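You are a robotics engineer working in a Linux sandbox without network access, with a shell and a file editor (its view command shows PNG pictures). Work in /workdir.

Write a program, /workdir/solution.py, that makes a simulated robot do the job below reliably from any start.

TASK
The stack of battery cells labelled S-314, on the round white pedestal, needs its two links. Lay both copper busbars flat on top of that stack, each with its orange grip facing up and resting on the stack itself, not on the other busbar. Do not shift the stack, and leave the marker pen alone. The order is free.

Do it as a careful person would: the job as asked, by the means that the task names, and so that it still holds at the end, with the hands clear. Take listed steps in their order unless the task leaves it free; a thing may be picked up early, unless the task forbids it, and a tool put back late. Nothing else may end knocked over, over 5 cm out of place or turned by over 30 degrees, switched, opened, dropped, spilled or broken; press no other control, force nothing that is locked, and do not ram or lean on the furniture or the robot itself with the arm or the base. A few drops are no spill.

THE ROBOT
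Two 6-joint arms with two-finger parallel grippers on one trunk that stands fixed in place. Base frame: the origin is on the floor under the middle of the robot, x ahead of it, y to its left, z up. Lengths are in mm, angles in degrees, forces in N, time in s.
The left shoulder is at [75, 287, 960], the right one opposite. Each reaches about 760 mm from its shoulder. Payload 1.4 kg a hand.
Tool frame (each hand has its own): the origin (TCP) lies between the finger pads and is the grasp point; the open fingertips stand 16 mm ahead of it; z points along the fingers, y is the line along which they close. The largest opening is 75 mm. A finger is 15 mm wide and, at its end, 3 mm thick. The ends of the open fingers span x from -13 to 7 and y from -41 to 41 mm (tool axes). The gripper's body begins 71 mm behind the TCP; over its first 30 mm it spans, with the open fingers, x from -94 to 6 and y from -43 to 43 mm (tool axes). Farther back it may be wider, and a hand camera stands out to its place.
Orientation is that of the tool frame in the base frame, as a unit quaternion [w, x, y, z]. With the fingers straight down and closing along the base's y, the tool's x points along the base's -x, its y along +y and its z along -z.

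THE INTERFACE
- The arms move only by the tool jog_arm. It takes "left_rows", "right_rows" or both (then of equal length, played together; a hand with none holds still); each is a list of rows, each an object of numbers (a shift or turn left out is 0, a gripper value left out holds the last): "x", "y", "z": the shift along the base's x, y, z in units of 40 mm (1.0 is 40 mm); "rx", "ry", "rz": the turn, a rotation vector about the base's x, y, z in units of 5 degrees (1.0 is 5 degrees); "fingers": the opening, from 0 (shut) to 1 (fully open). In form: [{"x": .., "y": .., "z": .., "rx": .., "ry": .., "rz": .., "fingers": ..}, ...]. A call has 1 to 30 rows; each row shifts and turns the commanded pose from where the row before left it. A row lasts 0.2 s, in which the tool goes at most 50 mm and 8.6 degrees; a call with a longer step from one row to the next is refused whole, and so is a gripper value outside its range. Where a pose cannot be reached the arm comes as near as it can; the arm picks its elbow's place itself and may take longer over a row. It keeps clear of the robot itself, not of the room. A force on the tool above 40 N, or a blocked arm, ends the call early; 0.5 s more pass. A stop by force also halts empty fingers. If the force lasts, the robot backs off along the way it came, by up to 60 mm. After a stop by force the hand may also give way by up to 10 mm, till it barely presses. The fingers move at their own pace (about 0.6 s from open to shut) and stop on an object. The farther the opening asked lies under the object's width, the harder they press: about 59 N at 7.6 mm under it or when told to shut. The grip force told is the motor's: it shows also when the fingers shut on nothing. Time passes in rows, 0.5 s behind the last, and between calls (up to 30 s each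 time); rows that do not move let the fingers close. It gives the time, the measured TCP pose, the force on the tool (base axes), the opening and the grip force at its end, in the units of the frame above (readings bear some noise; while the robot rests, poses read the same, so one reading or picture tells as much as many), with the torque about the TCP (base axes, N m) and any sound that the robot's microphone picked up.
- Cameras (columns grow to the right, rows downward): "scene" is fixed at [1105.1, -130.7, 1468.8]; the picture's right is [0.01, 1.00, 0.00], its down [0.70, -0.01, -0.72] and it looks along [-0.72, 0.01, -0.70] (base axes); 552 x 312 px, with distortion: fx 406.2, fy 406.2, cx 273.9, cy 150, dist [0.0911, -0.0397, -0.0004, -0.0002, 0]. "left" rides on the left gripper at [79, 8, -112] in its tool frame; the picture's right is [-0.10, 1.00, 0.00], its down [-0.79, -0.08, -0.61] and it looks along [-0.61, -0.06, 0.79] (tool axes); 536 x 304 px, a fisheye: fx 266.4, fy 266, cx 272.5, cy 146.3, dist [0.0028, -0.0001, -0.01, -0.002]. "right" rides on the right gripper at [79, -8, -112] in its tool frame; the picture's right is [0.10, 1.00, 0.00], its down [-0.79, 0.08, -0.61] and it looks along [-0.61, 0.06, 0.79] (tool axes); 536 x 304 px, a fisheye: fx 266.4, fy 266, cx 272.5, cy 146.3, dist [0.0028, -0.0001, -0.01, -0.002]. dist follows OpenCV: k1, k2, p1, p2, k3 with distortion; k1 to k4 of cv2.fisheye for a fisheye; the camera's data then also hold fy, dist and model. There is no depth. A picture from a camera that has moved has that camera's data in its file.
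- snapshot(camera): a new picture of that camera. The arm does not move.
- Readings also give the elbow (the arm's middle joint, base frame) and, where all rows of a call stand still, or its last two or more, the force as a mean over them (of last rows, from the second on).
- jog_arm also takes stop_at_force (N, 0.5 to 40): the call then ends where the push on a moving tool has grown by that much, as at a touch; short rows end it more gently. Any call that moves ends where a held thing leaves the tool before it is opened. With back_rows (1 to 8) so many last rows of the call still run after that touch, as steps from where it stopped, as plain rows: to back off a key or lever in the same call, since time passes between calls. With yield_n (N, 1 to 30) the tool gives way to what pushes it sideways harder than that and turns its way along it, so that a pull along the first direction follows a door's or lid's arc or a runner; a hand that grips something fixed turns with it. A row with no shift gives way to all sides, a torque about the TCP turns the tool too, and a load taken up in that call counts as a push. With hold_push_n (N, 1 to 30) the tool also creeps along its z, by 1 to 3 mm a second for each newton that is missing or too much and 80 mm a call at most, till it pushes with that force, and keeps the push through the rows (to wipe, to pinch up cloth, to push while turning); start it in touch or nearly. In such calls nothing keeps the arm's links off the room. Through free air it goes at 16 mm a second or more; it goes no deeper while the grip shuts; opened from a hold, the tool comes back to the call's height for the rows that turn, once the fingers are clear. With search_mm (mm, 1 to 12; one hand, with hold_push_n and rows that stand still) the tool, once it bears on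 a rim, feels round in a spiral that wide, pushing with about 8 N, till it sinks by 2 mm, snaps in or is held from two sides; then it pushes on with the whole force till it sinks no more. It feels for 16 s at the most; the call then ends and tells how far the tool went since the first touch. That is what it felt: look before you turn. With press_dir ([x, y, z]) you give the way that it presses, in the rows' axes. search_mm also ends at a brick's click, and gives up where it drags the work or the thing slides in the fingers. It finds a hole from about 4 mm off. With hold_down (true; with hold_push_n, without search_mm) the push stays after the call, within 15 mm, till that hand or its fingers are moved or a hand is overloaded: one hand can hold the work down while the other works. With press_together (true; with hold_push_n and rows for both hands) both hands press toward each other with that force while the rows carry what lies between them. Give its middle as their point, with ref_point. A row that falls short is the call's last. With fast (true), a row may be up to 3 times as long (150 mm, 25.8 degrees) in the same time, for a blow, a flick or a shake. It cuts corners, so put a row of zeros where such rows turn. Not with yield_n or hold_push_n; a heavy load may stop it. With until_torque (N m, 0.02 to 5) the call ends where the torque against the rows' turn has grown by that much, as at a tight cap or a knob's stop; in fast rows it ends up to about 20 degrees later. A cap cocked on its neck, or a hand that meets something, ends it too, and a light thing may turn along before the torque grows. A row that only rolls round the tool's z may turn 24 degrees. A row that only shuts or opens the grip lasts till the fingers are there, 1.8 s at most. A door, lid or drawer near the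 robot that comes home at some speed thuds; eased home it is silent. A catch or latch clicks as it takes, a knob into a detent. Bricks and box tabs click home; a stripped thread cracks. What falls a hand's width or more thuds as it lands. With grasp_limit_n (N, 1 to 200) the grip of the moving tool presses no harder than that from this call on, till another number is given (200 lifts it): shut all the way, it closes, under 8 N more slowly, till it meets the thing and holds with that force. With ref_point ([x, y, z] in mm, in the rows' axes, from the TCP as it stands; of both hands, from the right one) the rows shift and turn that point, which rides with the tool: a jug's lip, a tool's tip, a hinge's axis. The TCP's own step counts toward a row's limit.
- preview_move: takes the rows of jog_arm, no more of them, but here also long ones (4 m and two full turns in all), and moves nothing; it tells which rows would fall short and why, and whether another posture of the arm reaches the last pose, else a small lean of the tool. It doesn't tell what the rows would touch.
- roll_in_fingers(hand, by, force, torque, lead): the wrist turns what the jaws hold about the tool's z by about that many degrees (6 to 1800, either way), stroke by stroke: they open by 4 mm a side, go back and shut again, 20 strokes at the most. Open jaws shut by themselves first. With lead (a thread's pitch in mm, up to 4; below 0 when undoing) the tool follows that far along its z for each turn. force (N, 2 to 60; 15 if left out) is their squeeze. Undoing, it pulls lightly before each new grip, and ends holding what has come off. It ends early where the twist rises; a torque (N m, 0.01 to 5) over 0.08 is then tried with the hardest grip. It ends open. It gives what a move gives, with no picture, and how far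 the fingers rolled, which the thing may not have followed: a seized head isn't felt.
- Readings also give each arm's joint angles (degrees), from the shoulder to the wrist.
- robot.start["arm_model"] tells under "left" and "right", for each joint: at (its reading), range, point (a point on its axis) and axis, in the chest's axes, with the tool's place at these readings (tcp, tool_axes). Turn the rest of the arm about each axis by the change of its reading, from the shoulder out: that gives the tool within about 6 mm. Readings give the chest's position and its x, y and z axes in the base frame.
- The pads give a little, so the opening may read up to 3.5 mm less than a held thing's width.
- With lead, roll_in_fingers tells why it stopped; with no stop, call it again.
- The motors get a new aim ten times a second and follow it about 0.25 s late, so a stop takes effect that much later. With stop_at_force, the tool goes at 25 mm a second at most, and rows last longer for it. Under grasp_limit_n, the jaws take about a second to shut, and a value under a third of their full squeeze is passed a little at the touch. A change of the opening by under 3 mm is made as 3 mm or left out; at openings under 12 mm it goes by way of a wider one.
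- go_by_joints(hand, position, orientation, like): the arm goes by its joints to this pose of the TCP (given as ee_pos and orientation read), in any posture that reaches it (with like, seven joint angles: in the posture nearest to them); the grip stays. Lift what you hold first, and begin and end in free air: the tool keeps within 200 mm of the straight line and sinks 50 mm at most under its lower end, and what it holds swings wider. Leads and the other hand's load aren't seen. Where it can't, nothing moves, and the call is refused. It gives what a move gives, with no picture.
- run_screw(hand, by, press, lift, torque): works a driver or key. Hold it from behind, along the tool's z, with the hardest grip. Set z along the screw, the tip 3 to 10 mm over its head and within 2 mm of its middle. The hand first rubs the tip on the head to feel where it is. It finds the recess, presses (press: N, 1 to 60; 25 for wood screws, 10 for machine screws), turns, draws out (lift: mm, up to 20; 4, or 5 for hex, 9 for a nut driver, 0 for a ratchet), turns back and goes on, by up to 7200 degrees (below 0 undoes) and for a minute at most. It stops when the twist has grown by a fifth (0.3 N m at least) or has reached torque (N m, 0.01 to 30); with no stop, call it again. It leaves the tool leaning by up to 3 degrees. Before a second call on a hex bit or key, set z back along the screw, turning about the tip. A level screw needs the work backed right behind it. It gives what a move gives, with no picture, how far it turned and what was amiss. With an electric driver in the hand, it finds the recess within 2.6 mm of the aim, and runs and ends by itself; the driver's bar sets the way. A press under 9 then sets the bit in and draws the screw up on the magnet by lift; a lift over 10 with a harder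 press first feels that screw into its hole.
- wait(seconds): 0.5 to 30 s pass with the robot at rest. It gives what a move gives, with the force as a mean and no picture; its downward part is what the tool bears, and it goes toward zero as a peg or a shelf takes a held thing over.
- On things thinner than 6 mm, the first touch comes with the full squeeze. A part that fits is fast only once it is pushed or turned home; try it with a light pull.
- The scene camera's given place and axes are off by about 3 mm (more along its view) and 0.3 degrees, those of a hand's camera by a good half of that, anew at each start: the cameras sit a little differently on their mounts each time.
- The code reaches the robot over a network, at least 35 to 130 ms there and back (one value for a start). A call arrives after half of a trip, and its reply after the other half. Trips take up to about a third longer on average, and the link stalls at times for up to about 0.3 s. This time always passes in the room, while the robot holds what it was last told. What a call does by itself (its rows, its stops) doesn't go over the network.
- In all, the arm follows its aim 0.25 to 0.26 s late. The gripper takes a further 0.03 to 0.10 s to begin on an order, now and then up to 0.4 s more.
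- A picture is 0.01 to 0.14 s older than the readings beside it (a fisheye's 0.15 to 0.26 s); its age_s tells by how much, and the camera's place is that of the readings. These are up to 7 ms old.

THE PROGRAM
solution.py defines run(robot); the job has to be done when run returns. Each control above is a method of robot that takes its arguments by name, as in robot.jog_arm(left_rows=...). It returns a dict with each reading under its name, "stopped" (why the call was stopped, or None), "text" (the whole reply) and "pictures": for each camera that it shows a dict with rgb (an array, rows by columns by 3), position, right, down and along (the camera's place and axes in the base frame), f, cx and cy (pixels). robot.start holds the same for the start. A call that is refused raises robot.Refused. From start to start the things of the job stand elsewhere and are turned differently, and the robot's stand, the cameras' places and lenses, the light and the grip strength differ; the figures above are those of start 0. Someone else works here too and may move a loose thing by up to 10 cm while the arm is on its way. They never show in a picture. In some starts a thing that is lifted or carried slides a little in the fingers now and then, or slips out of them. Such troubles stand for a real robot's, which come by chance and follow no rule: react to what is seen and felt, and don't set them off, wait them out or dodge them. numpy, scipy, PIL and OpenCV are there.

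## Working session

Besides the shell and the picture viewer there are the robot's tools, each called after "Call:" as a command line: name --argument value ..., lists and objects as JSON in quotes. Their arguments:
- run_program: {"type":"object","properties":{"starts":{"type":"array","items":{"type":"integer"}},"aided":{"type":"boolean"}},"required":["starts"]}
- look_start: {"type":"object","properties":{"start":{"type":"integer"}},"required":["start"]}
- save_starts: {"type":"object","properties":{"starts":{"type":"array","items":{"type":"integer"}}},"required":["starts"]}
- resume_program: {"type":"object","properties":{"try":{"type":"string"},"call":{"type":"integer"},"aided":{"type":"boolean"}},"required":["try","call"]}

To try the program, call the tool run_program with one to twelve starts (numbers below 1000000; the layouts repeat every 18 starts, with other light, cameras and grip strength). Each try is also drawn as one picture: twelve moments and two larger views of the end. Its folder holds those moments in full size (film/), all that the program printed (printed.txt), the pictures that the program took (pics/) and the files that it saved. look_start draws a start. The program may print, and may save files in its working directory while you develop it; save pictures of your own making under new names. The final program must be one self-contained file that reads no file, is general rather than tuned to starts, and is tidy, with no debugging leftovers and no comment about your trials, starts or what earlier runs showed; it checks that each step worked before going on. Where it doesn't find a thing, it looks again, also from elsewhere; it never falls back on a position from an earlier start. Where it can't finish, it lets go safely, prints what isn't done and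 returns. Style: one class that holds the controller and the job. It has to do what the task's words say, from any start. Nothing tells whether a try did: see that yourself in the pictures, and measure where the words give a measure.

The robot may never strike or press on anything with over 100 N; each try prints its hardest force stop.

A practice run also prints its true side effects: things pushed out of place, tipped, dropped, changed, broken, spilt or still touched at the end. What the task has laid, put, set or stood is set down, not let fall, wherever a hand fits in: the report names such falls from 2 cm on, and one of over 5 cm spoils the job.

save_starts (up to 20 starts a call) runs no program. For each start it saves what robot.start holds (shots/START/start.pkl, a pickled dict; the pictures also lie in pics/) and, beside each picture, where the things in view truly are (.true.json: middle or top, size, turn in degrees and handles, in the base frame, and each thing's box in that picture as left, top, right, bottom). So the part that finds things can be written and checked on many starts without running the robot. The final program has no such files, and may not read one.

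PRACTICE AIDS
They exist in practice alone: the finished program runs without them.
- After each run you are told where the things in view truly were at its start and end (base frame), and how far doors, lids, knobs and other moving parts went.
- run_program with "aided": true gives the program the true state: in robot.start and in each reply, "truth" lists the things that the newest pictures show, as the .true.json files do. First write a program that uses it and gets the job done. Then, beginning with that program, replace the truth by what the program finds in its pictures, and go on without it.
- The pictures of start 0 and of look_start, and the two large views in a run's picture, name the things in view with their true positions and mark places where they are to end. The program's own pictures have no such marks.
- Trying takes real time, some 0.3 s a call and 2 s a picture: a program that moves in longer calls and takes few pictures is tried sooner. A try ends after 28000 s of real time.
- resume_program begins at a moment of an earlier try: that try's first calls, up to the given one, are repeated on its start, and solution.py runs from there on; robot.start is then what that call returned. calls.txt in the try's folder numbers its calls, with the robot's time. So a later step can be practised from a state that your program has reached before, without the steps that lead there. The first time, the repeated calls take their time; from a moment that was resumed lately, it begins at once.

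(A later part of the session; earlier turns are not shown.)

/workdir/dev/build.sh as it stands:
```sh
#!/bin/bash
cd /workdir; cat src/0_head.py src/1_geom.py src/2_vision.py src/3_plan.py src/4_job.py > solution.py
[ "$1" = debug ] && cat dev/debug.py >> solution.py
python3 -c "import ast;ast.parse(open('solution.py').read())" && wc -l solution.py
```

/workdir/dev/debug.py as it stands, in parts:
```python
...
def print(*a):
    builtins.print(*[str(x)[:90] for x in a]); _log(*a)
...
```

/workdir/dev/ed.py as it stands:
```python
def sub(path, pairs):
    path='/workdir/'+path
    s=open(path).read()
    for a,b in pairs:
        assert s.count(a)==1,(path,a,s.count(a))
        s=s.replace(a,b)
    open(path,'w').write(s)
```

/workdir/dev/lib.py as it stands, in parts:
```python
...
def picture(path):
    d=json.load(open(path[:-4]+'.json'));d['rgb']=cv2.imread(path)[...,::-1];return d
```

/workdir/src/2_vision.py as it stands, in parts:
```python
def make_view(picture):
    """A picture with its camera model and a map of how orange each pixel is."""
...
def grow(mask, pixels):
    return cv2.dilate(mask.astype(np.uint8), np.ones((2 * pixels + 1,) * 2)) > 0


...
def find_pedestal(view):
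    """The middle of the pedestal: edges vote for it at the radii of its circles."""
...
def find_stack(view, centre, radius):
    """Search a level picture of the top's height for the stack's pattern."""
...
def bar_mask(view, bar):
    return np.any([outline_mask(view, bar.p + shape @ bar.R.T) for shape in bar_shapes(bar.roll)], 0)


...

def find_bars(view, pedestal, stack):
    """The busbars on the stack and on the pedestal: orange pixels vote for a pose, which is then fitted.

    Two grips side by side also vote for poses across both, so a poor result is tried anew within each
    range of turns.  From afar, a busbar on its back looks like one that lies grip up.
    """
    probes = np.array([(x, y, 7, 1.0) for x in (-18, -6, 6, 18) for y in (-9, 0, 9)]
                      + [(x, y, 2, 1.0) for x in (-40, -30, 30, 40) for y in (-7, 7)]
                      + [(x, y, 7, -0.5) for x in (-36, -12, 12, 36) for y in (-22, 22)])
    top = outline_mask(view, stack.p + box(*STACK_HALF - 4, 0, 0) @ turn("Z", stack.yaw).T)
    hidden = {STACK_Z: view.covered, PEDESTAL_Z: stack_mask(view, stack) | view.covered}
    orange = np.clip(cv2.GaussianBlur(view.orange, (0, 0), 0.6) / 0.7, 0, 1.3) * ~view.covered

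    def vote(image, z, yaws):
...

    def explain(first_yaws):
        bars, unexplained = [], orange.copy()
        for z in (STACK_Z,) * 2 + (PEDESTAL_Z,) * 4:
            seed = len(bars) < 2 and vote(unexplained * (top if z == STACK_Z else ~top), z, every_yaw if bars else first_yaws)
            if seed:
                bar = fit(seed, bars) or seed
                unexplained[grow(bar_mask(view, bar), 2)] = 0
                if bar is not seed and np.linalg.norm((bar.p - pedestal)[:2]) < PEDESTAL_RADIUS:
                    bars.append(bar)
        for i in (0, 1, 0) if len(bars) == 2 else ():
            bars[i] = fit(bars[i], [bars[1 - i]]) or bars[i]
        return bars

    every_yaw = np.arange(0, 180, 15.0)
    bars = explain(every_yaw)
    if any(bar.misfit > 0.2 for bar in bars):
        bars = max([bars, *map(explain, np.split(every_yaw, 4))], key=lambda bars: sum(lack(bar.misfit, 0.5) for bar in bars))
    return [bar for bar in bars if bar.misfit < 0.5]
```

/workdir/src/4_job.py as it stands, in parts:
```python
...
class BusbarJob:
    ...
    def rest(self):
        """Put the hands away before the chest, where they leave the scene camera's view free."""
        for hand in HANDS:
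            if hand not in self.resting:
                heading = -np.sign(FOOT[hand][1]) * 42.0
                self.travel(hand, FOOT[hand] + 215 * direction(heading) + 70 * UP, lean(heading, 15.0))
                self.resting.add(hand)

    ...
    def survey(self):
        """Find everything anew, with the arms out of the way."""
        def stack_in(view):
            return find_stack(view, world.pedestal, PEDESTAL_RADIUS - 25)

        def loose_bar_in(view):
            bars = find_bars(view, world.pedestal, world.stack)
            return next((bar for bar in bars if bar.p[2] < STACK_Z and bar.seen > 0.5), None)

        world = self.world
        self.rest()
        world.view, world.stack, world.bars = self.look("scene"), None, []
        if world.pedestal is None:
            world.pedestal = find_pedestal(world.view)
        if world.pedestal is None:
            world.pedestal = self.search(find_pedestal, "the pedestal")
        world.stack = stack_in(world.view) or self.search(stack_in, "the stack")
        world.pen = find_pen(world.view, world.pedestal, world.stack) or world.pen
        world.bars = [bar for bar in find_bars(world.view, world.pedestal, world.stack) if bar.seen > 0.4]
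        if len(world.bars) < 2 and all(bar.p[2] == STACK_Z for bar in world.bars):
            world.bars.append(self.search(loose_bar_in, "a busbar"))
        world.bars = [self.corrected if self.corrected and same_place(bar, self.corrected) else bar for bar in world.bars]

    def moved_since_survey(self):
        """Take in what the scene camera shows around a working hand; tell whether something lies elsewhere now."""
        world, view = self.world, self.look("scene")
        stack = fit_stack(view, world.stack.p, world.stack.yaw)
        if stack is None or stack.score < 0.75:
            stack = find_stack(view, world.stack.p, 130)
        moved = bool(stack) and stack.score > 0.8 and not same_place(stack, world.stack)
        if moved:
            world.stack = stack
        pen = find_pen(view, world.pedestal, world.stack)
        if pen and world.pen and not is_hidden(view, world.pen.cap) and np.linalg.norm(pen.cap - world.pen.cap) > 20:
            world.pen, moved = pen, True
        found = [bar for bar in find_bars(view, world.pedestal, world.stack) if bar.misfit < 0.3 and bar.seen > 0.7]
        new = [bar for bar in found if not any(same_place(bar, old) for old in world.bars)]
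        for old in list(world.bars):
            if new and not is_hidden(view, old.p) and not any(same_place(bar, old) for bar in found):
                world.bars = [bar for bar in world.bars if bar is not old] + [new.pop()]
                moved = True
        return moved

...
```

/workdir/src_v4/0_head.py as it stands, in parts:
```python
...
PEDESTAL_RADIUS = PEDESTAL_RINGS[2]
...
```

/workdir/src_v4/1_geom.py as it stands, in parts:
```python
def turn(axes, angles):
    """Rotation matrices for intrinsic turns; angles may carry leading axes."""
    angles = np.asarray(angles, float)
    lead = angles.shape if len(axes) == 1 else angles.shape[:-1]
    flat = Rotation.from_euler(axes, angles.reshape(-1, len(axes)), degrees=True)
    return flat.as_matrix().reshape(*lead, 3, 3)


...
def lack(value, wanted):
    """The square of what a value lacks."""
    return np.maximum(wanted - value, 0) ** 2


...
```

```bash
cd /workdir && cat > /tmp/e.py <<'EOF'
exec(open('/workdir/dev/ed.py').read())
sub('src/2_vision.py',[
('''def find_bars(view, pedestal, stack):''','''def find_bars(view, pedestal, stack, last_seen=()):'''),
('''    Two grips side by side also vote for poses across both, so a poor result is tried anew within each
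    range of turns.  From afar, a busbar on its back looks like one that lies grip up.
''','''    Two grips side by side also vote for poses across both, so a poor result is tried anew: within each
    range of turns, and beginning with each busbar as last seen.  From afar, a busbar on its back looks
    like one that lies grip up.
'''),
('''    def explain(first_yaws):
        bars, unexplained = [], orange.copy()
''','''    def explain(first_yaws, assumed=None):
        bars, unexplained = [], orange.copy()
        if assumed:
            bars.append(Record(p=assumed.p, R=assumed.R, roll=assumed.roll, misfit=1.0))
            unexplained[grow(bar_mask(view, assumed), 1)] = 0
'''),
('''        bars = max([bars, *map(explain, np.split(every_yaw, 4))], key=lambda bars: sum(lack(bar.misfit, 0.5) for bar in bars))
''','''        others = [explain(yaws) for yaws in np.split(every_yaw, 4)] + [explain(every_yaw, bar) for bar in last_seen]
        bars = max([bars, *others], key=lambda bars: sum(lack(bar.misfit, 0.5) for bar in bars))
'''),
])
sub('src/4_job.py',[
('''        world = self.world
        self.rest()
''','''        world, last_seen = self.world, self.world.bars
        self.rest()
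'''),
('''find_bars(world.view, world.pedestal, world.stack) if''','''find_bars(world.view, world.pedestal, world.stack, last_seen) if'''),
('''find_bars(view, world.pedestal, world.stack) if bar.misfit''','''find_bars(view, world.pedestal, world.stack, world.bars) if bar.misfit'''),
])
EOF
python3 /tmp/e.py; cat > /tmp/t.py <<EOF
exec(open('/workdir/dev/lib.py').read())
v=make_view(picture('/workdir/runs/032_start62/pics/149_scene.png'))
ped=find_pedestal(v); st=find_stack(v,ped,PEDESTAL_RADIUS-25)
for d in ([0,0],[4,0],[-4,-4],[0,6]):
  k=Record(p=np.array([749.4+d[0],-87.4+d[1],863.5]),R=turn('Z',127),roll=0)
  print([(b.p,round(b.yaw),round(float(b.misfit),2),b.roll) for b in find_bars(v,ped,st,[k])])
EOF
python3 /tmp/t.py; for s in 77 139 140 141 96; do python3 dev/sum.py 032_start$s 'choose|correct|STAGED' | cut -c1-150; done
```

```text
[(array([749.4, -87.2, 863.5]), 128, 0.08, 0), (array([ 718.4, -101.7,  863.5]), 129, 0.04, 0)]
[(array([749.4, -87.2, 863.5]), 128, 0.08, 0), (array([ 718.4, -101.7,  863.5]), 129, 0.04, 0)]
[(array([749.4, -87.2, 863.5]), 128, 0.08, 0), (array([ 718.4, -101.7,  863.5]), 129, 0.04, 0)]
[(array([749.4, -87.2, 863.5]), 128, 0.08, 0), (array([ 718.4, -101.7,  863.5]), 129, 0.04, 0)]
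== 032_start77 lines 70
   6 choose_grasp left ends=True cost 14 head 329 tilt 45 layer right [670 50 777 y23 t0] [508 44 777 y-121 t0]
   41 choose_grasp right ends=True cost 4 head 355 tilt 45 layer right [670 50 777 y23 t0] [544 30 777 y-97 t0]
   Setback: the busbar is not where it was seen.
   54 choose_grasp left ends=True cost 15 head 354 tilt 45 layer right [670 50 777 y23 t0] [557 91 777 y-97 t0]
   90 choose_grasp right ends=True cost 3 head 366 tilt 45 layer right [670 50 777 y23 t0] [504 90 777 y-85 t0]
      correct 12.1 [  0.4 -14.4] off [-0.9 16.1 -0.9] 0.8 tilt 82.0
      correct 1.9 [-0.1 -1.9] off [-0.8 17.4 -0.6] 1.3 tilt 82.0
   STAGED as fallen
   Setback: a busbar has to stay where it fell on the stack.
   144 choose_grasp right ends=False cost 54 head 22 tilt 49 layer right [670 50 777 y23 t0] [776 -56 868 y-53 t0]
   180 choose_grasp right ends=True cost 7 head 437 tilt 45 layer right [563 -37 777 y-12 t0] [776 -56 868 y-53 t0]
      correct 3.1 [1.8 0.9] off [-2.  16.8  1.3] 2.7 tilt 78.0
   Both busbars lie on the stack.
== 032_start139 lines 74
   6 choose_grasp left ends=True cost 14 head 345 tilt 45 layer right [552 -16 777 y-1 t0] [513 144 777 y-105 t0]
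   38 choose_grasp right ends=True cost 1 head 379 tilt 45 layer right [552 -16 777 y-1 t0] [512 113 777 y-72 t0]
      correct 5.5 [-5.7  1.9] off [7.7 1.1 5.8] -0.4 tilt 82.0
      correct 2.2 [-0.1  2.8] off [ 7.8 -0.7  6. ] -0.1 tilt 82.0
   STAGED as fallen
   88 choose_grasp right ends=True cost 82 head 378 tilt 82 layer right [552 -16 777 y-1 t0] [770 -29 868 y-72 t0]
      correct 2.7 [ 1.4 -2.2] off [6.9 0.7 5.6] 0.9 tilt 82.0
   138 choose_grasp right ends=True cost 14 head 88 tilt 45 layer right [552 -16 777 y-1 t0] [769 -34 868 y-72 t0]
      correct 3.6 [1.3 2.2] off [ 6.1 -0.7  1.9] -0.7 tilt 70.0
      correct 2.8 [ 2.8 -2.1] off [4.2 0.6 0.6] -0.7 tilt 70.0
   STAGED as fallen
   185 choose_grasp right ends=True cost 63 head 379 tilt 74 layer right [732 -44 873 y-71 t0] [769 -34 868 y-72 t0]
      correct 4.4 [-2.8 -1.5] off [ 6.   1.6 -4.1] 0.9 tilt 82.0
      correct 2.8 [1.2 2.7] off [ 5.3 -0.2 -2.7] 0.6 tilt 82.0
   Both busbars lie on the stack.
== 032_start140 lines 86
   6 choose_grasp right ends=True cost 2 head 388 tilt 45 layer right [610 -61 777 y-125 t0] [550 115 777 y118 t0]
      correct 3.9 [-0.  -2.1] off [10.7  2.6 -2.7] 4.1 tilt 66.0
      correct 1.1 [0.3 0.9] off [10.5  2.1 -2.2] 4.3 tilt 66.0
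   STAGED as fallen
   56 choose_grasp right ends=True cost 67 head 410 tilt 74 layer right [610 -61 777 y-125 t0] [716 -134 868 y140 t0]
      correct 5.8 [-2.9 -5. ] off [12.4  5.3  1.3] 4.2 tilt 66.0
      correct 0.7 [0.2 0.6] off [12.3  4.9  0.1] 4.3 tilt 66.0
   106 choose_grasp right ends=False cost 21 head 54 tilt 45 layer right [610 -61 777 y-125 t0] [712 -132 868 y139 t0]
   142 choose_grasp right ends=True cost 7 head 439 tilt 45 layer right [555 -38 777 y168 t0] [712 -132 868 y139 t0]
   Setback: stopped in row 5 (right hand): the held thing left the tool; the commanded pose is now the measured one.
   166 choose_grasp right ends=True cost 8 head 82 tilt 45 layer right [554 -35 777 y171 t0] [712 -132 868 y139 t0]
   Setback: stopped in row 5 (right hand): the held thing left the tool; the commanded pose is now the measured one.
   190 choose_grasp right ends=True cost 7 head 82 tilt 45 layer right [554 -10 777 y171 t0] [712 -132 868 y139 t0]
      correct 4.7 [1.4 2.8] off [11.4  3.1 -3.2] 2.2 tilt 66.0
      correct 2.7 [-1.   2.1] off [12.   1.7 -3.6] 1.0 tilt 66.0
   STAGED as fallen
   237 choose_grasp right ends=True cost 67 head 408 tilt 66 layer right [688 -163 868 y138 t0] [712 -132 868 y139 t0]
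      correct 2.6 [1.2 1.9] off [11.2  0.5  2.1] 1.5 tilt 66.0
   Both busbars lie on the stack.
== 032_start141 lines 67
   8 choose_grasp left ends=True cost 2 head 350 tilt 45 layer left [509 -71 777 y-100 t0] [445 72 777 y94 t0]
      correct 8.0 [-8.1  1.7] off [15.1  1.6  0.8] -1.2 tilt 78.0
      correct 1.7 [ 0.6 -1.2] off [14.6  2.4  1.1] -0.7 tilt 78.0
   STAGED as fallen
   57 choose_grasp left ends=True cost 73 head 309 tilt 82 layer left [671 -131 868 y-140 t0] [445 72 777 y94 t0]
      correct 6.3 [-2.6  5.8] off [16.3 -1.3  1.5] -0.9 tilt 82.0
      correct 2.6 [1.8 2.8] off [15.1 -3.2  1.9] -1.0 tilt 82.0
   103 choose_grasp left ends=True cost 4 head 364 tilt 45 layer left [669 -130 868 y-143 t0] [445 72 777 y94 t0]
      correct 8.6 [ 4.4 -6.2] off [12.3  0.9  3.5] -2.4 tilt 70.0
      correct 2.6 [ 0.5 -2.5] off [12.   2.5  3.8] -2.5 tilt 70.0
   STAGED as fallen
   164 choose_grasp left ends=True cost 65 head 304 tilt 74 layer left [669 -130 868 y-143 t0] [644 -101 873 y34 t0]
      correct 2.7 [0.7 0.5] off [11.6  2.2 -7. ] 0.2 tilt 74.0
   Both busbars lie on the stack.
== 032_start96 lines 31
   6 choose_grasp right ends=True cost 4 head 356 tilt 45 layer right [472 -37 777 y-2 t0] [537 59 777 y85 t0]
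      correct 5.3 [-4.7  0.1] off [9.3 6.4 8.3] 1.8 tilt 66.0
   STAGED as fallen
   43 choose_grasp right ends=True cost 9 head 87 tilt 45 layer right [472 -37 777 y-2 t0] [704 -18 868 y113 t0]
      correct 3.4 [-2.7 -1.8] off [11.1  7.5  8.6] 1.6 tilt 66.0
   Both busbars lie on the stack.
```

```bash
cd /workdir && dev/build.sh debug
```

```text
1376 solution.py
```

Call:
run_program --starts '[144,145,146,147,148,149,150,151,152,153,154,155]' --aided true

```text
start 144: the program ran to its end; ended at 132 s after 96 calls; force stops 0; side effects: none; picture: runs/033_start144/film.png
truly, at the start (base frame, mm): copper busbar middle [622.0, -148.0, 777.0], turned 113.0 degrees; cell stack middle [767.0, -100.0, 818.0], turned 161.0 degrees; copper busbar middle [506.0, 136.0, 777.0], turned 58.0 degrees
truly, at the end (base frame, mm): copper busbar middle [754.0, -100.0, 868.0], turned 84.0 degrees; cell stack middle [767.0, -100.0, 818.0], turned 161.0 degrees; copper busbar middle [715.0, -88.0, 873.0], turned 76.0 degrees
Both busbars lie on the stack.

start 145: the program ran to its end; ended at 241 s after 174 calls; force stops 0; side effects: none; picture: runs/033_start145/film.png
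truly, at the start (base frame, mm): copper busbar middle [535.0, 85.0, 777.0], turned -167.0 degrees; cell stack middle [650.0, -109.0, 818.0], turned 56.0 degrees; copper busbar middle [593.0, 160.0, 777.0], turned -15.0 degrees
truly, at the end (base frame, mm): copper busbar middle [662.0, -96.0, 868.0], turned -36.0 degrees; cell stack middle [650.0, -109.0, 818.0], turned 56.0 degrees; copper busbar middle [641.0, -128.0, 868.0], turned -33.0 degrees
Setback: stopped in row 5 (right hand): the held thing left the tool; the commanded pose i
Setback: stopped in row 8 (right hand): the held thing left the tool; the commanded pose i
Both busbars lie on the stack.

start 146: the program ran to its end; ended at 151 s after 114 calls; force stops 1, the hardest at 40 N; side effects: none; picture: runs/033_start146/film.png
truly, at the start (base frame, mm): copper busbar middle [483.0, -42.0, 777.0], turned 127.0 degrees; cell stack middle [692.0, -13.0, 818.0], turned 99.0 degrees; copper busbar middle [559.0, 112.0, 777.0], turned 170.0 degrees
truly, at the end (base frame, mm): copper busbar middle [709.0, 3.0, 871.0], turned 114.0 degrees; cell stack middle [692.0, -13.0, 818.0], turned 99.0 degrees; copper busbar middle [675.0, -29.0, 871.0], turned 113.0 degrees
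Setback: stopped in row 4 (left hand): the force on the tool passed its limit at 40 N (the
Both busbars lie on the stack.

start 147: the program ran to its end; ended at 143 s after 98 calls; force stops 0; side effects: none; picture: runs/033_start147/film.png
truly, at the start (base frame, mm): copper busbar middle [491.0, -65.0, 777.0], turned 124.0 degrees; cell stack middle [790.0, -177.0, 818.0], turned -176.0 degrees; copper busbar middle [469.0, 33.0, 777.0], turned -131.0 degrees
truly, at the end (base frame, mm): copper busbar middle [779.0, -171.0, 868.0], turned 92.0 degrees; cell stack middle [790.0, -177.0, 818.0], turned -176.0 degrees; copper busbar middle [740.0, -182.0, 873.0], turned -87.0 degrees
Setback: stopped in row 5 (right hand): the held thing left the tool; the commanded pose i
Both busbars lie on the stack.

start 148: the program ran to its end; ended at 122 s after 85 calls; force stops 0; side effects: none; picture: runs/033_start148/film.png
truly, at the start (base frame, mm): copper busbar middle [655.0, -211.0, 777.0], turned -141.0 degrees; cell stack middle [808.0, -135.0, 818.0], turned 45.0 degrees; copper busbar middle [579.0, -5.0, 777.0], turned 84.0 degrees
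truly, at the end (base frame, mm): copper busbar middle [766.0, -165.0, 873.0], turned 127.0 degrees; cell stack middle [808.0, -135.0, 818.0], turned 45.0 degrees; copper busbar middle [802.0, -141.0, 868.0], turned 125.0 degrees
Both busbars lie on the stack.

start 149: the program ran to its end; ended at 179 s after 132 calls; force stops 0; side effects: none; picture: runs/033_start149/film.png
truly, at the start (base frame, mm): copper busbar middle [670.0, 50.0, 777.0], turned 23.0 degrees; cell stack middle [786.0, -48.0, 818.0], turned -134.0 degrees; copper busbar middle [508.0, 44.0, 777.0], turned -121.0 degrees
truly, at the end (base frame, mm): copper busbar middle [748.0, -76.0, 873.0], turned -56.0 degrees; cell stack middle [786.0, -48.0, 818.0], turned -134.0 degrees; copper busbar middle [776.0, -55.0, 868.0], turned -58.0 degrees
Both busbars lie on the stack.

start 150: the program ran to its end; ended at 112 s after 80 calls; force stops 0; side effects: none; picture: runs/033_start150/film.png
truly, at the start (base frame, mm): copper busbar middle [472.0, -37.0, 777.0], turned -2.0 degrees; cell stack middle [692.0, -27.0, 818.0], turned 27.0 degrees; copper busbar middle [537.0, 60.0, 777.0], turned 85.0 degrees; marker pen middle [643.0, 77.0, 779.0], turned -135.0 degrees
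truly, at the end (base frame, mm): copper busbar middle [675.0, -39.0, 868.0], turned -64.0 degrees; cell stack middle [692.0, -27.0, 818.0], turned 27.0 degrees; copper busbar middle [708.0, -20.0, 868.0], turned 114.0 degrees
Setback: stopped in row 5 (right hand): the held thing left the tool; the commanded pose i
Both busbars lie on the stack.

start 151: the program ran to its end; ended at 459 s after 299 calls; force stops 0; side effects: none; picture: runs/033_start151/film.png
truly, at the start (base frame, mm): copper busbar middle [530.0, 72.0, 777.0], turned -60.0 degrees; cell stack middle [681.0, -61.0, 818.0], turned 80.0 degrees; copper busbar middle [596.0, 107.0, 777.0], turned 158.0 degrees
truly, at the end (base frame, mm): copper busbar middle [700.0, -50.0, 871.0], turned -108.0 degrees; cell stack middle [681.0, -61.0, 818.0], turned 80.0 degrees; copper busbar middle [655.0, -49.0, 871.0], turned -107.0 degrees
Setback: stopped in row 5 (left hand): the held thing left the tool; the commanded pose is
Setback: stopped in row 14 (left hand): the held thing left the tool; the commanded pose i
Setback: the busbar lies another way up than it seemed from afar.
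Setback: stopped in row 5 (left hand): the held thing left the tool; the commanded pose is
Setback: stopped in row 5 (left hand): the held thing left the tool; the commanded pose is
Setback: stopped in row 5 (left hand): the held thing left the tool; the commanded pose is
Setback: stopped in row 5 (left hand): the held thing left the tool; the commanded pose is
Both busbars lie on the stack.

start 152: the program ran to its end; ended at 176 s after 127 calls; force stops 0; side effects: none; picture: runs/033_start152/film.png
truly, at the start (base frame, mm): copper busbar middle [537.0, -99.0, 777.0], turned -158.0 degrees; cell stack middle [760.0, -70.0, 818.0], turned -141.0 degrees; copper busbar middle [624.0, 116.0, 777.0], turned -135.0 degrees
truly, at the end (base frame, mm): copper busbar middle [751.0, -74.0, 868.0], turned -51.0 degrees; cell stack middle [760.0, -70.0, 818.0], turned -141.0 degrees; copper busbar middle [712.0, -101.0, 873.0], turned -49.0 degrees
Setback: something has been moved.
Both busbars lie on the stack.

start 153: the program ran to its end; ended at 685 s after 437 calls; force stops 1, the hardest at 40 N; side effects: busbar tipped; busbar was dropped, not set down; copper busbar was let fall 3 cm into its place; copper busbar was let fall 21 cm into its place; picture: runs/033_start153/film.png
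truly, at the start (base frame, mm): copper busbar middle [569.0, 57.0, 777.0], turned 53.0 degrees; cell stack middle [713.0, -107.0, 818.0], turned 65.0 degrees; copper busbar middle [549.0, 156.0, 777.0], turned -78.0 degrees
truly, at the end (base frame, mm): copper busbar middle [677.0, -10.0, 782.0], turned 74.0 degrees; cell stack middle [713.0, -107.0, 818.0], turned 65.0 degrees; copper busbar middle [798.0, -110.0, 777.0], turned 64.0 degrees
Setback: something has been moved.
Setback: stopped in row 10 (right hand): the held thing left the tool; the commanded pose 
Setback: the busbar lies another way up than it seemed from afar.
Setback: stopped in row 5 (left hand): the force on the tool passed its limit at 40 N (the
Setback: stopped in row 4 (left hand): the held thing left the tool; the commanded pose is
Setback: the busbar lies another way up than it seemed from afar.
Setback: something has been moved.
Setback: the busbar is not where it was seen.
Setback: the busbar is not where it was seen.
Setback: the busbar is not where it was seen.
Setback: the busbar is not where it was seen.
Setback: the busbar is not where it was seen.
Setback: the busbar lies another way up than it seemed from afar.
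Setback: stopped in row 5 (left hand): the held thing left the tool; the commanded pose is
Setback: the busbar lies another way up than it seemed from afar.
Setback: stopped in row 5 (left hand): the held thing left the tool; the commanded pose is
Setback: the busbar lies another way up than it seemed from afar.
Setback: the fingers did not get round the grip.
Setback: the fingers did not get round the grip.
Setback: no hand can reach the busbar.
Setback: no hand can reach the busbar.
Setback: no hand can reach the busbar.
Not done: 2 of the two busbars not seen lying on the stack (no hand can reach the busbar).

start 154: the program ran to its end; ended at 167 s after 130 calls; force stops 0; side effects: none; picture: runs/033_start154/film.png
truly, at the start (base frame, mm): copper busbar middle [659.0, -18.0, 777.0], turned -165.0 degrees; cell stack middle [685.0, -225.0, 818.0], turned 37.0 degrees; copper busbar middle [579.0, 47.0, 777.0], turned -101.0 degrees
truly, at the end (base frame, mm): copper busbar middle [667.0, -235.0, 868.0], turned 120.0 degrees; cell stack middle [685.0, -225.0, 818.0], turned 37.0 degrees; copper busbar middle [701.0, -211.0, 868.0], turned -60.0 degrees
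Both busbars lie on the stack.

start 155: the program ran to its end; ended at 210 s after 155 calls; force stops 0; side effects: none; picture: runs/033_start155/film.png
truly, at the start (base frame, mm): copper busbar middle [523.0, -34.0, 777.0], turned 124.0 degrees; cell stack middle [703.0, -130.0, 818.0], turned 110.0 degrees; copper busbar middle [491.0, 101.0, 777.0], turned -150.0 degrees; marker pen middle [641.0, 76.0, 779.0], turned -135.0 degrees
truly, at the end (base frame, mm): copper busbar middle [682.0, -129.0, 871.0], turned -75.0 degrees; cell stack middle [703.0, -130.0, 818.0], turned 110.0 degrees; copper busbar middle [728.0, -133.0, 871.0], turned -75.0 degrees
Setback: stopped in row 8 (right hand): the held thing left the tool; the commanded pose i
Setback: stopped in row 5 (right hand): the held thing left the tool; the commanded pose i
Both busbars lie on the stack.
```

```bash
cd /workdir && cut -c1-215 runs/033_start153/log.txt | head -75
```

```text
6 survey stack [ 714.5 -104.6] y65 [549.2 159.  770. ] y102 r0 m0.09 s1.07 | [568.5  60.2 770. ] y53 r0 m0.08 s1.04 [569 57 777 y53 t0] [549 156 777 y-78 t0]
6 choose_grasp right ends=False cost 15 head 53 tilt 45 layer right [569 57 777 y53 t0] [549 156 777 y-78 t0]
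13 sight d[ 8.4  4.5 -4.5] E[-0.9 -0.6  1.2] miss[-60.    5.3  47.6] r0 m0.02 str424 [569 57 777 y53 t0] [549 156 777 y-78 t0]
15 sight d[ 7.2  7.6 -3.2] E[-2.1 -1.2 -0.1] miss[-17.4  -3.2  16.2] r0 m0.02 str462 [569 57 777 y53 t0] [549 156 777 y-78 t0]
19 touch_down err [2.7 0.1 6.4] str466 [569 57 777 y53 t0] [549 156 777 y-78 t0]
19 sight d[ 8.   7.6 -1.8] E[-2.1 -1.2  0.1] miss[-1.  -1.1  4.8] r0 m0.05 str468 [569 57 777 y53 t0] [549 156 777 y-78 t0]
21 check_hold [10.1  2.  20.7] rot[-66.2  -1.5 -62.4] w24.0 [568 56 810 y52 t0] [549 156 777 y-78 t0]
24 check_hold [ 9.2  1.7 20.5] rot[-65.7  -2.2 -62.7] w24.0 [571 -37 813 y70 t1] [549 156 777 y-78 t0]
24 hover [576. -24. 770.] y72 tilt 46 cost 16 err [ 1.6 -1.8 -0.6] [571 -37 813 y70 t1] [549 156 777 y-78 t0]
30 touch_down err [ 0.2 -1.4 -1.7] str453 [570 -37 778 y70 t1] [549 156 777 y-78 t0]
32 let_go  [570 -37 777 y70 t0] [549 156 777 y-78 t0]
38 survey stack [ 714.5 -104.6] y65 [549.3 159.1 770. ] y102 r0 m0.09 s1.07 | [570.1 -33.3 770. ] y71 r0 m0.09 s1.03 [570 -37 777 y70 t0] [549 156 777 y-78 t0]
38 choose_grasp right ends=True cost 6 head 341 tilt 45 layer right [570 -37 777 y70 t0] [549 156 777 y-78 t0]
Setback: something has been moved.
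51 survey stack [ 714.5 -104.6] y65 [549.3 159.1 770. ] y102 r0 m0.09 s1.07 | [641.9   1.9 770. ] y69 r0 m0.07 s0.93 [640 -1 777 y69 t0] [549 156 777 y-78 t0]
51 choose_grasp left ends=True cost 16 head 372 tilt 45 layer right [640 -1 777 y69 t0] [549 156 777 y-78 t0]
57 sight d[ 3.6 -2.5  4.2] E[ 0.6  1.9 -0.7] miss[-56.1   3.6  37.7] r0 m0.12 str332 [640 -1 777 y69 t0] [549 156 777 y-78 t0]
59 sight d[ 3.3 -2.4  3.5] E[ 0.6  1.9 -0.3] miss[-11.3   1.6  22.6] r0 m0.13 str371 [640 -1 777 y69 t0] [549 156 777 y-78 t0]
64 touch_down err [2.9 0.3 0. ] str375 [640 -1 777 y69 t0] [549 155 777 y-79 t0]
64 sight d[ 2.3 -3.4  4.2] E[ 0.6  1.9 -1.2] miss[ 3.   0.2 -0.1] r0 m0.18 str375 [640 -1 777 y69 t0] [549 155 777 y-79 t0]
67 check_hold [10.1  0.3 16.4] rot[0.1 0.3 0. ] w42.9 [640 -1 777 y69 t0] [546 157 808 y-79 t1]
70 check_hold [10.4 -0.4 16. ] rot[ 1.6 -0.4  0.3] w42.9 [640 -1 777 y69 t0] [529 78 808 y-84 t1]
70 hover [536.  76. 770.] y276 tilt 45 cost 13 err [-4.  -0.6 -3.5] [640 -1 777 y69 t0] [529 78 808 y-84 t1]
76 touch_down err [ 4.  -3.7  1.5] str390 [640 -1 777 y69 t0] [537 75 778 y-82 t3]
79 let_go  [640 -1 777 y69 t0] [537 75 777 y-82 t0]
85 survey stack [ 714.5 -104.6] y65 [537.1  78.2 770. ] y98 r0 m0.08 s1.03 | [641.9   1.9 770. ] y69 r0 m0.07 s0.93 [640 -1 777 y69 t0] [537 75 777 y-82 t0]
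85 choose_grasp right ends=True cost 2 head 368 tilt 45 layer right [640 -1 777 y69 t0] [537 75 777 y-82 t0]
92 sight d[ 5.1 -2.2 -0.8] E[-1.3  3.3  0.9] miss[-59.    2.8  40.7] r0 m0.11 str432 [640 -1 777 y69 t0] [537 75 777 y-82 t0]
94 sight d[ 5.  -3.4 -0.1] E[-1.3  3.8  1.1] miss[-11.8   0.   23. ] r0 m0.14 str474 [640 -1 777 y69 t0] [537 75 777 y-82 t0]
97 touch_down err [3.  1.  5.4] str481 [640 -1 777 y69 t0] [538 75 777 y-83 t0]
97 sight d[ 5.6 -1.6  1.2] E[-1.3  3.8  0.5] miss[ 1.7 -0.9  5. ] r0 m0.17 str482 [640 -1 777 y69 t0] [538 75 777 y-83 t0]
101 check_hold [12.1  0.8 20.8] rot[ 0.3 -0.9  0.9] w42.9 [640 -1 777 y69 t0] [537 74 809 y-82 t0]
Setback: stopped in row 10 (right hand): the held thing left the tool; the commanded pose is now the measured one.
111 survey stack [ 714.5 -104.6] y65 [573.2  25.2 770. ] y164 r0 m0.11 s1.04 | [646.3  -0.  770. ] y64 r0 m0.09 s0.81 [644 -2 777 y65 t0] [576 19 777 y164 t180]
111 choose_grasp right ends=True cost 10 head 434 tilt 45 layer right [644 -2 777 y65 t0] [576 19 777 y164 t180]
118 sight d[ 8.4 -1.1 -4.3] E[-1.   2.8  2.5] miss[-53.5  10.   43.6] r180 m0.08 str458 [644 -2 777 y65 t0] [576 19 777 y164 t180]
Setback: the busbar lies another way up than it seemed from afar.
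125 survey stack [ 714.5 -104.6] y65 [573.2  25.2 770. ] y-16 r180 m0.11 s1.04 | [646.3  -0.  770. ] y64 r0 m0.09 s0.82 [644 -2 777 y65 t0] [576 19 777 y164 t180]
125 choose_grasp left ends=False cost 24 head -16 tilt 45 layer right [644 -2 777 y65 t0] [576 19 777 y164 t180]
131 sight d[ 6.2 -7.5 10.5] E[ 0.7 -8.  -0.2] miss[-50.6   5.7  45.2] r180 m0.14 str352 [644 -2 777 y65 t0] [576 19 777 y164 t180]
133 sight d[ 1.9 -9.7  4.2] E[ 4.7 -6.  -2.6] miss[-9.6  2.5 21.5] r180 m0.27 str361 [644 -2 777 y65 t0] [576 19 777 y164 t180]
137 touch_down err [ 3.9 -2.3  6.8] str378 [644 -2 777 y65 t0] [576 19 777 y164 t180]
137 sight d[ 10.8 -11.8  -4.8] E[ 4.9 -5.9 -0.4] miss[-7.  -0.5 15.8] r180 m0.17 str380 [644 -2 777 y65 t0] [576 19 777 y164 t180]
138 sight d[ 17.3 -13.1  -6.8] E[ 8.8 -6.2 -0.7] miss[-18.1   2.2  23.8] r180 m0.33 str381 [644 -2 777 y65 t0] [576 19 777 y164 t180]
Setback: stopped in row 5 (left hand): the force on the tool passed its limit at 40 N (the readings are from after the stop); the commanded pose is now the measured one.
145 survey stack [ 714.5 -104.6] y65 [573.2  25.2 770. ] y-16 r180 m0.11 s1.04 | [646.2  -0.  770. ] y64 r0 m0.09 s0.82 [644 -2 777 y65 t0] [576 19 777 y164 t180]
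145 choose_grasp left ends=True cost 32 head 334 tilt 49 layer right [644 -2 777 y65 t0] [576 19 777 y164 t180]
153 sight d[ 4.4 -5.   6.1] E[ 1.2  2.1 -0.8] miss[-58.    3.7  34.6] r0 m0.18 str434 [644 -2 777 y65 t0] [576 19 777 y164 t180]
156 sight d[ 2.4 -7.3  5.9] E[ 1.1  2.3 -1. ] miss[-11.7   3.2  21.8] r0 m0.05 str485 [644 -2 777 y65 t0] [576 19 777 y164 t180]
160 touch_down err [ 0.6 -1.6  0.2] str493 [645 -3 777 y64 t0] [576 19 777 y164 t180]
160 sight d[ 2.1 -7.8  6.8] E[1.1 2.3 0.5] miss[ 0.3 -0.8 -0.1] r0 m0.08 str493 [645 -3 777 y64 t0] [576 19 777 y164 t180]
164 check_hold [ 8.7 -0.3 16.8] rot[ 0.5  2.5 -1.3] w42.9 [642 -3 809 y64 t1] [576 19 777 y164 t180]
Setback: stopped in row 4 (left hand): the held thing left the tool; the commanded pose is now the measured one.
173 survey stack [ 714.5 -104.6] y65 [573.2  25.2 770. ] y164 r0 m0.11 s1.03 | [635.1 -10.7 770. ] y89 r-90 m0.18 s0.89 
173 choose_grasp right ends=True cost 20 head 434 tilt 45 layer right 
180 sight d[ 8.4  0.6 -5.1] E[-1.   2.2  2.3] miss[-51.3   7.7  46.5] r180 m0.14 str460 
Setback: the busbar lies another way up than it seemed from afar.
188 survey stack [ 714.5 -104.6] y65 [573.2  25.2 770. ] y-16 r180 m0.11 s1.03 | [635.1 -10.6 770. ] y89 r-90 m0.17 s0.88 
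188 choose_grasp right ends=None cost 28 head 27 tilt 49 layer right 
Setback: something has been moved.
203 survey stack [ 714.5 -104.6] y65 [573.2  25.2 770. ] y-16 r180 m0.11 s1.03 | [635.1 -10.6 770. ] y90 r-90 m0.18 s0.89 
203 choose_grasp right ends=False cost 34 head -16 tilt 45 layer right 
210 sight d[ 4.6 -5.4  0.2] E[ 0.3 -0.   2.1] miss[-57.8   9.   42.8] r180 m0.04 str469 
212 sight d[ 8.7 -7.7 -1.7] E[ 0.6 -0.4  1.8] miss[-13.9   2.9  27.3] r180 m0.08 str473 
216 touch_down err [1.6 1.9 7. ] str474 
Setback: the busbar is not where it was seen.
222 survey stack [ 714.5 -104.6] y65 [573.2  25.2 770. ] y-16 r180 m0.11 s1.03 | [635.1 -10.6 770. ] y90 r-90 m0.18 s0.88 
222 choose_grasp left ends=None cost 40 head -28 tilt 49 layer right 
229 sight d[11.1 -8.1  4.2] E[ 1.5 -5.2 -6.9] miss[-59.4  -3.6  45.8] r-90 m0.13 str427 
238 push [-40.   -3.4   5.   -6.   -3.7   5.   22.   -3.9  27. ] [677 -10 782 y74 t90] [578 18 777 y169 t180]
245 survey stack [ 714.5 -104.6] y65 [573.2  25.2 770. ] y-16 r180 m0.11 s1.03 [677 -10 782 y74 t90] [578 18 777 y169 t180]
245 choose_grasp left ends=False cost 44 head -16 tilt 45 layer right [677 -10 782 y74 t90] [578 18 777 y169 t180]
251 sight d[ 8.  -7.9 10.9] E[-0.5 -8.8  3.6] miss[-53.4  10.3  46.8] r180 m0.14 str352 [677 -10 782 y74 t90] [578 18 777 y169 t180]
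254 sight d[-5.8 -7.8 10.4] E[ -2.  -16.5   5.3] miss[-1.   1.5 18.5] r180 m0.27 str361 [677 -10 782 y74 t90] [578 18 777 y169 t180]
258 touch_down err [ 0.9 -0.   5.2] str336 [677 -10 782 y74 t90] [578 18 777 y169 t180]
```

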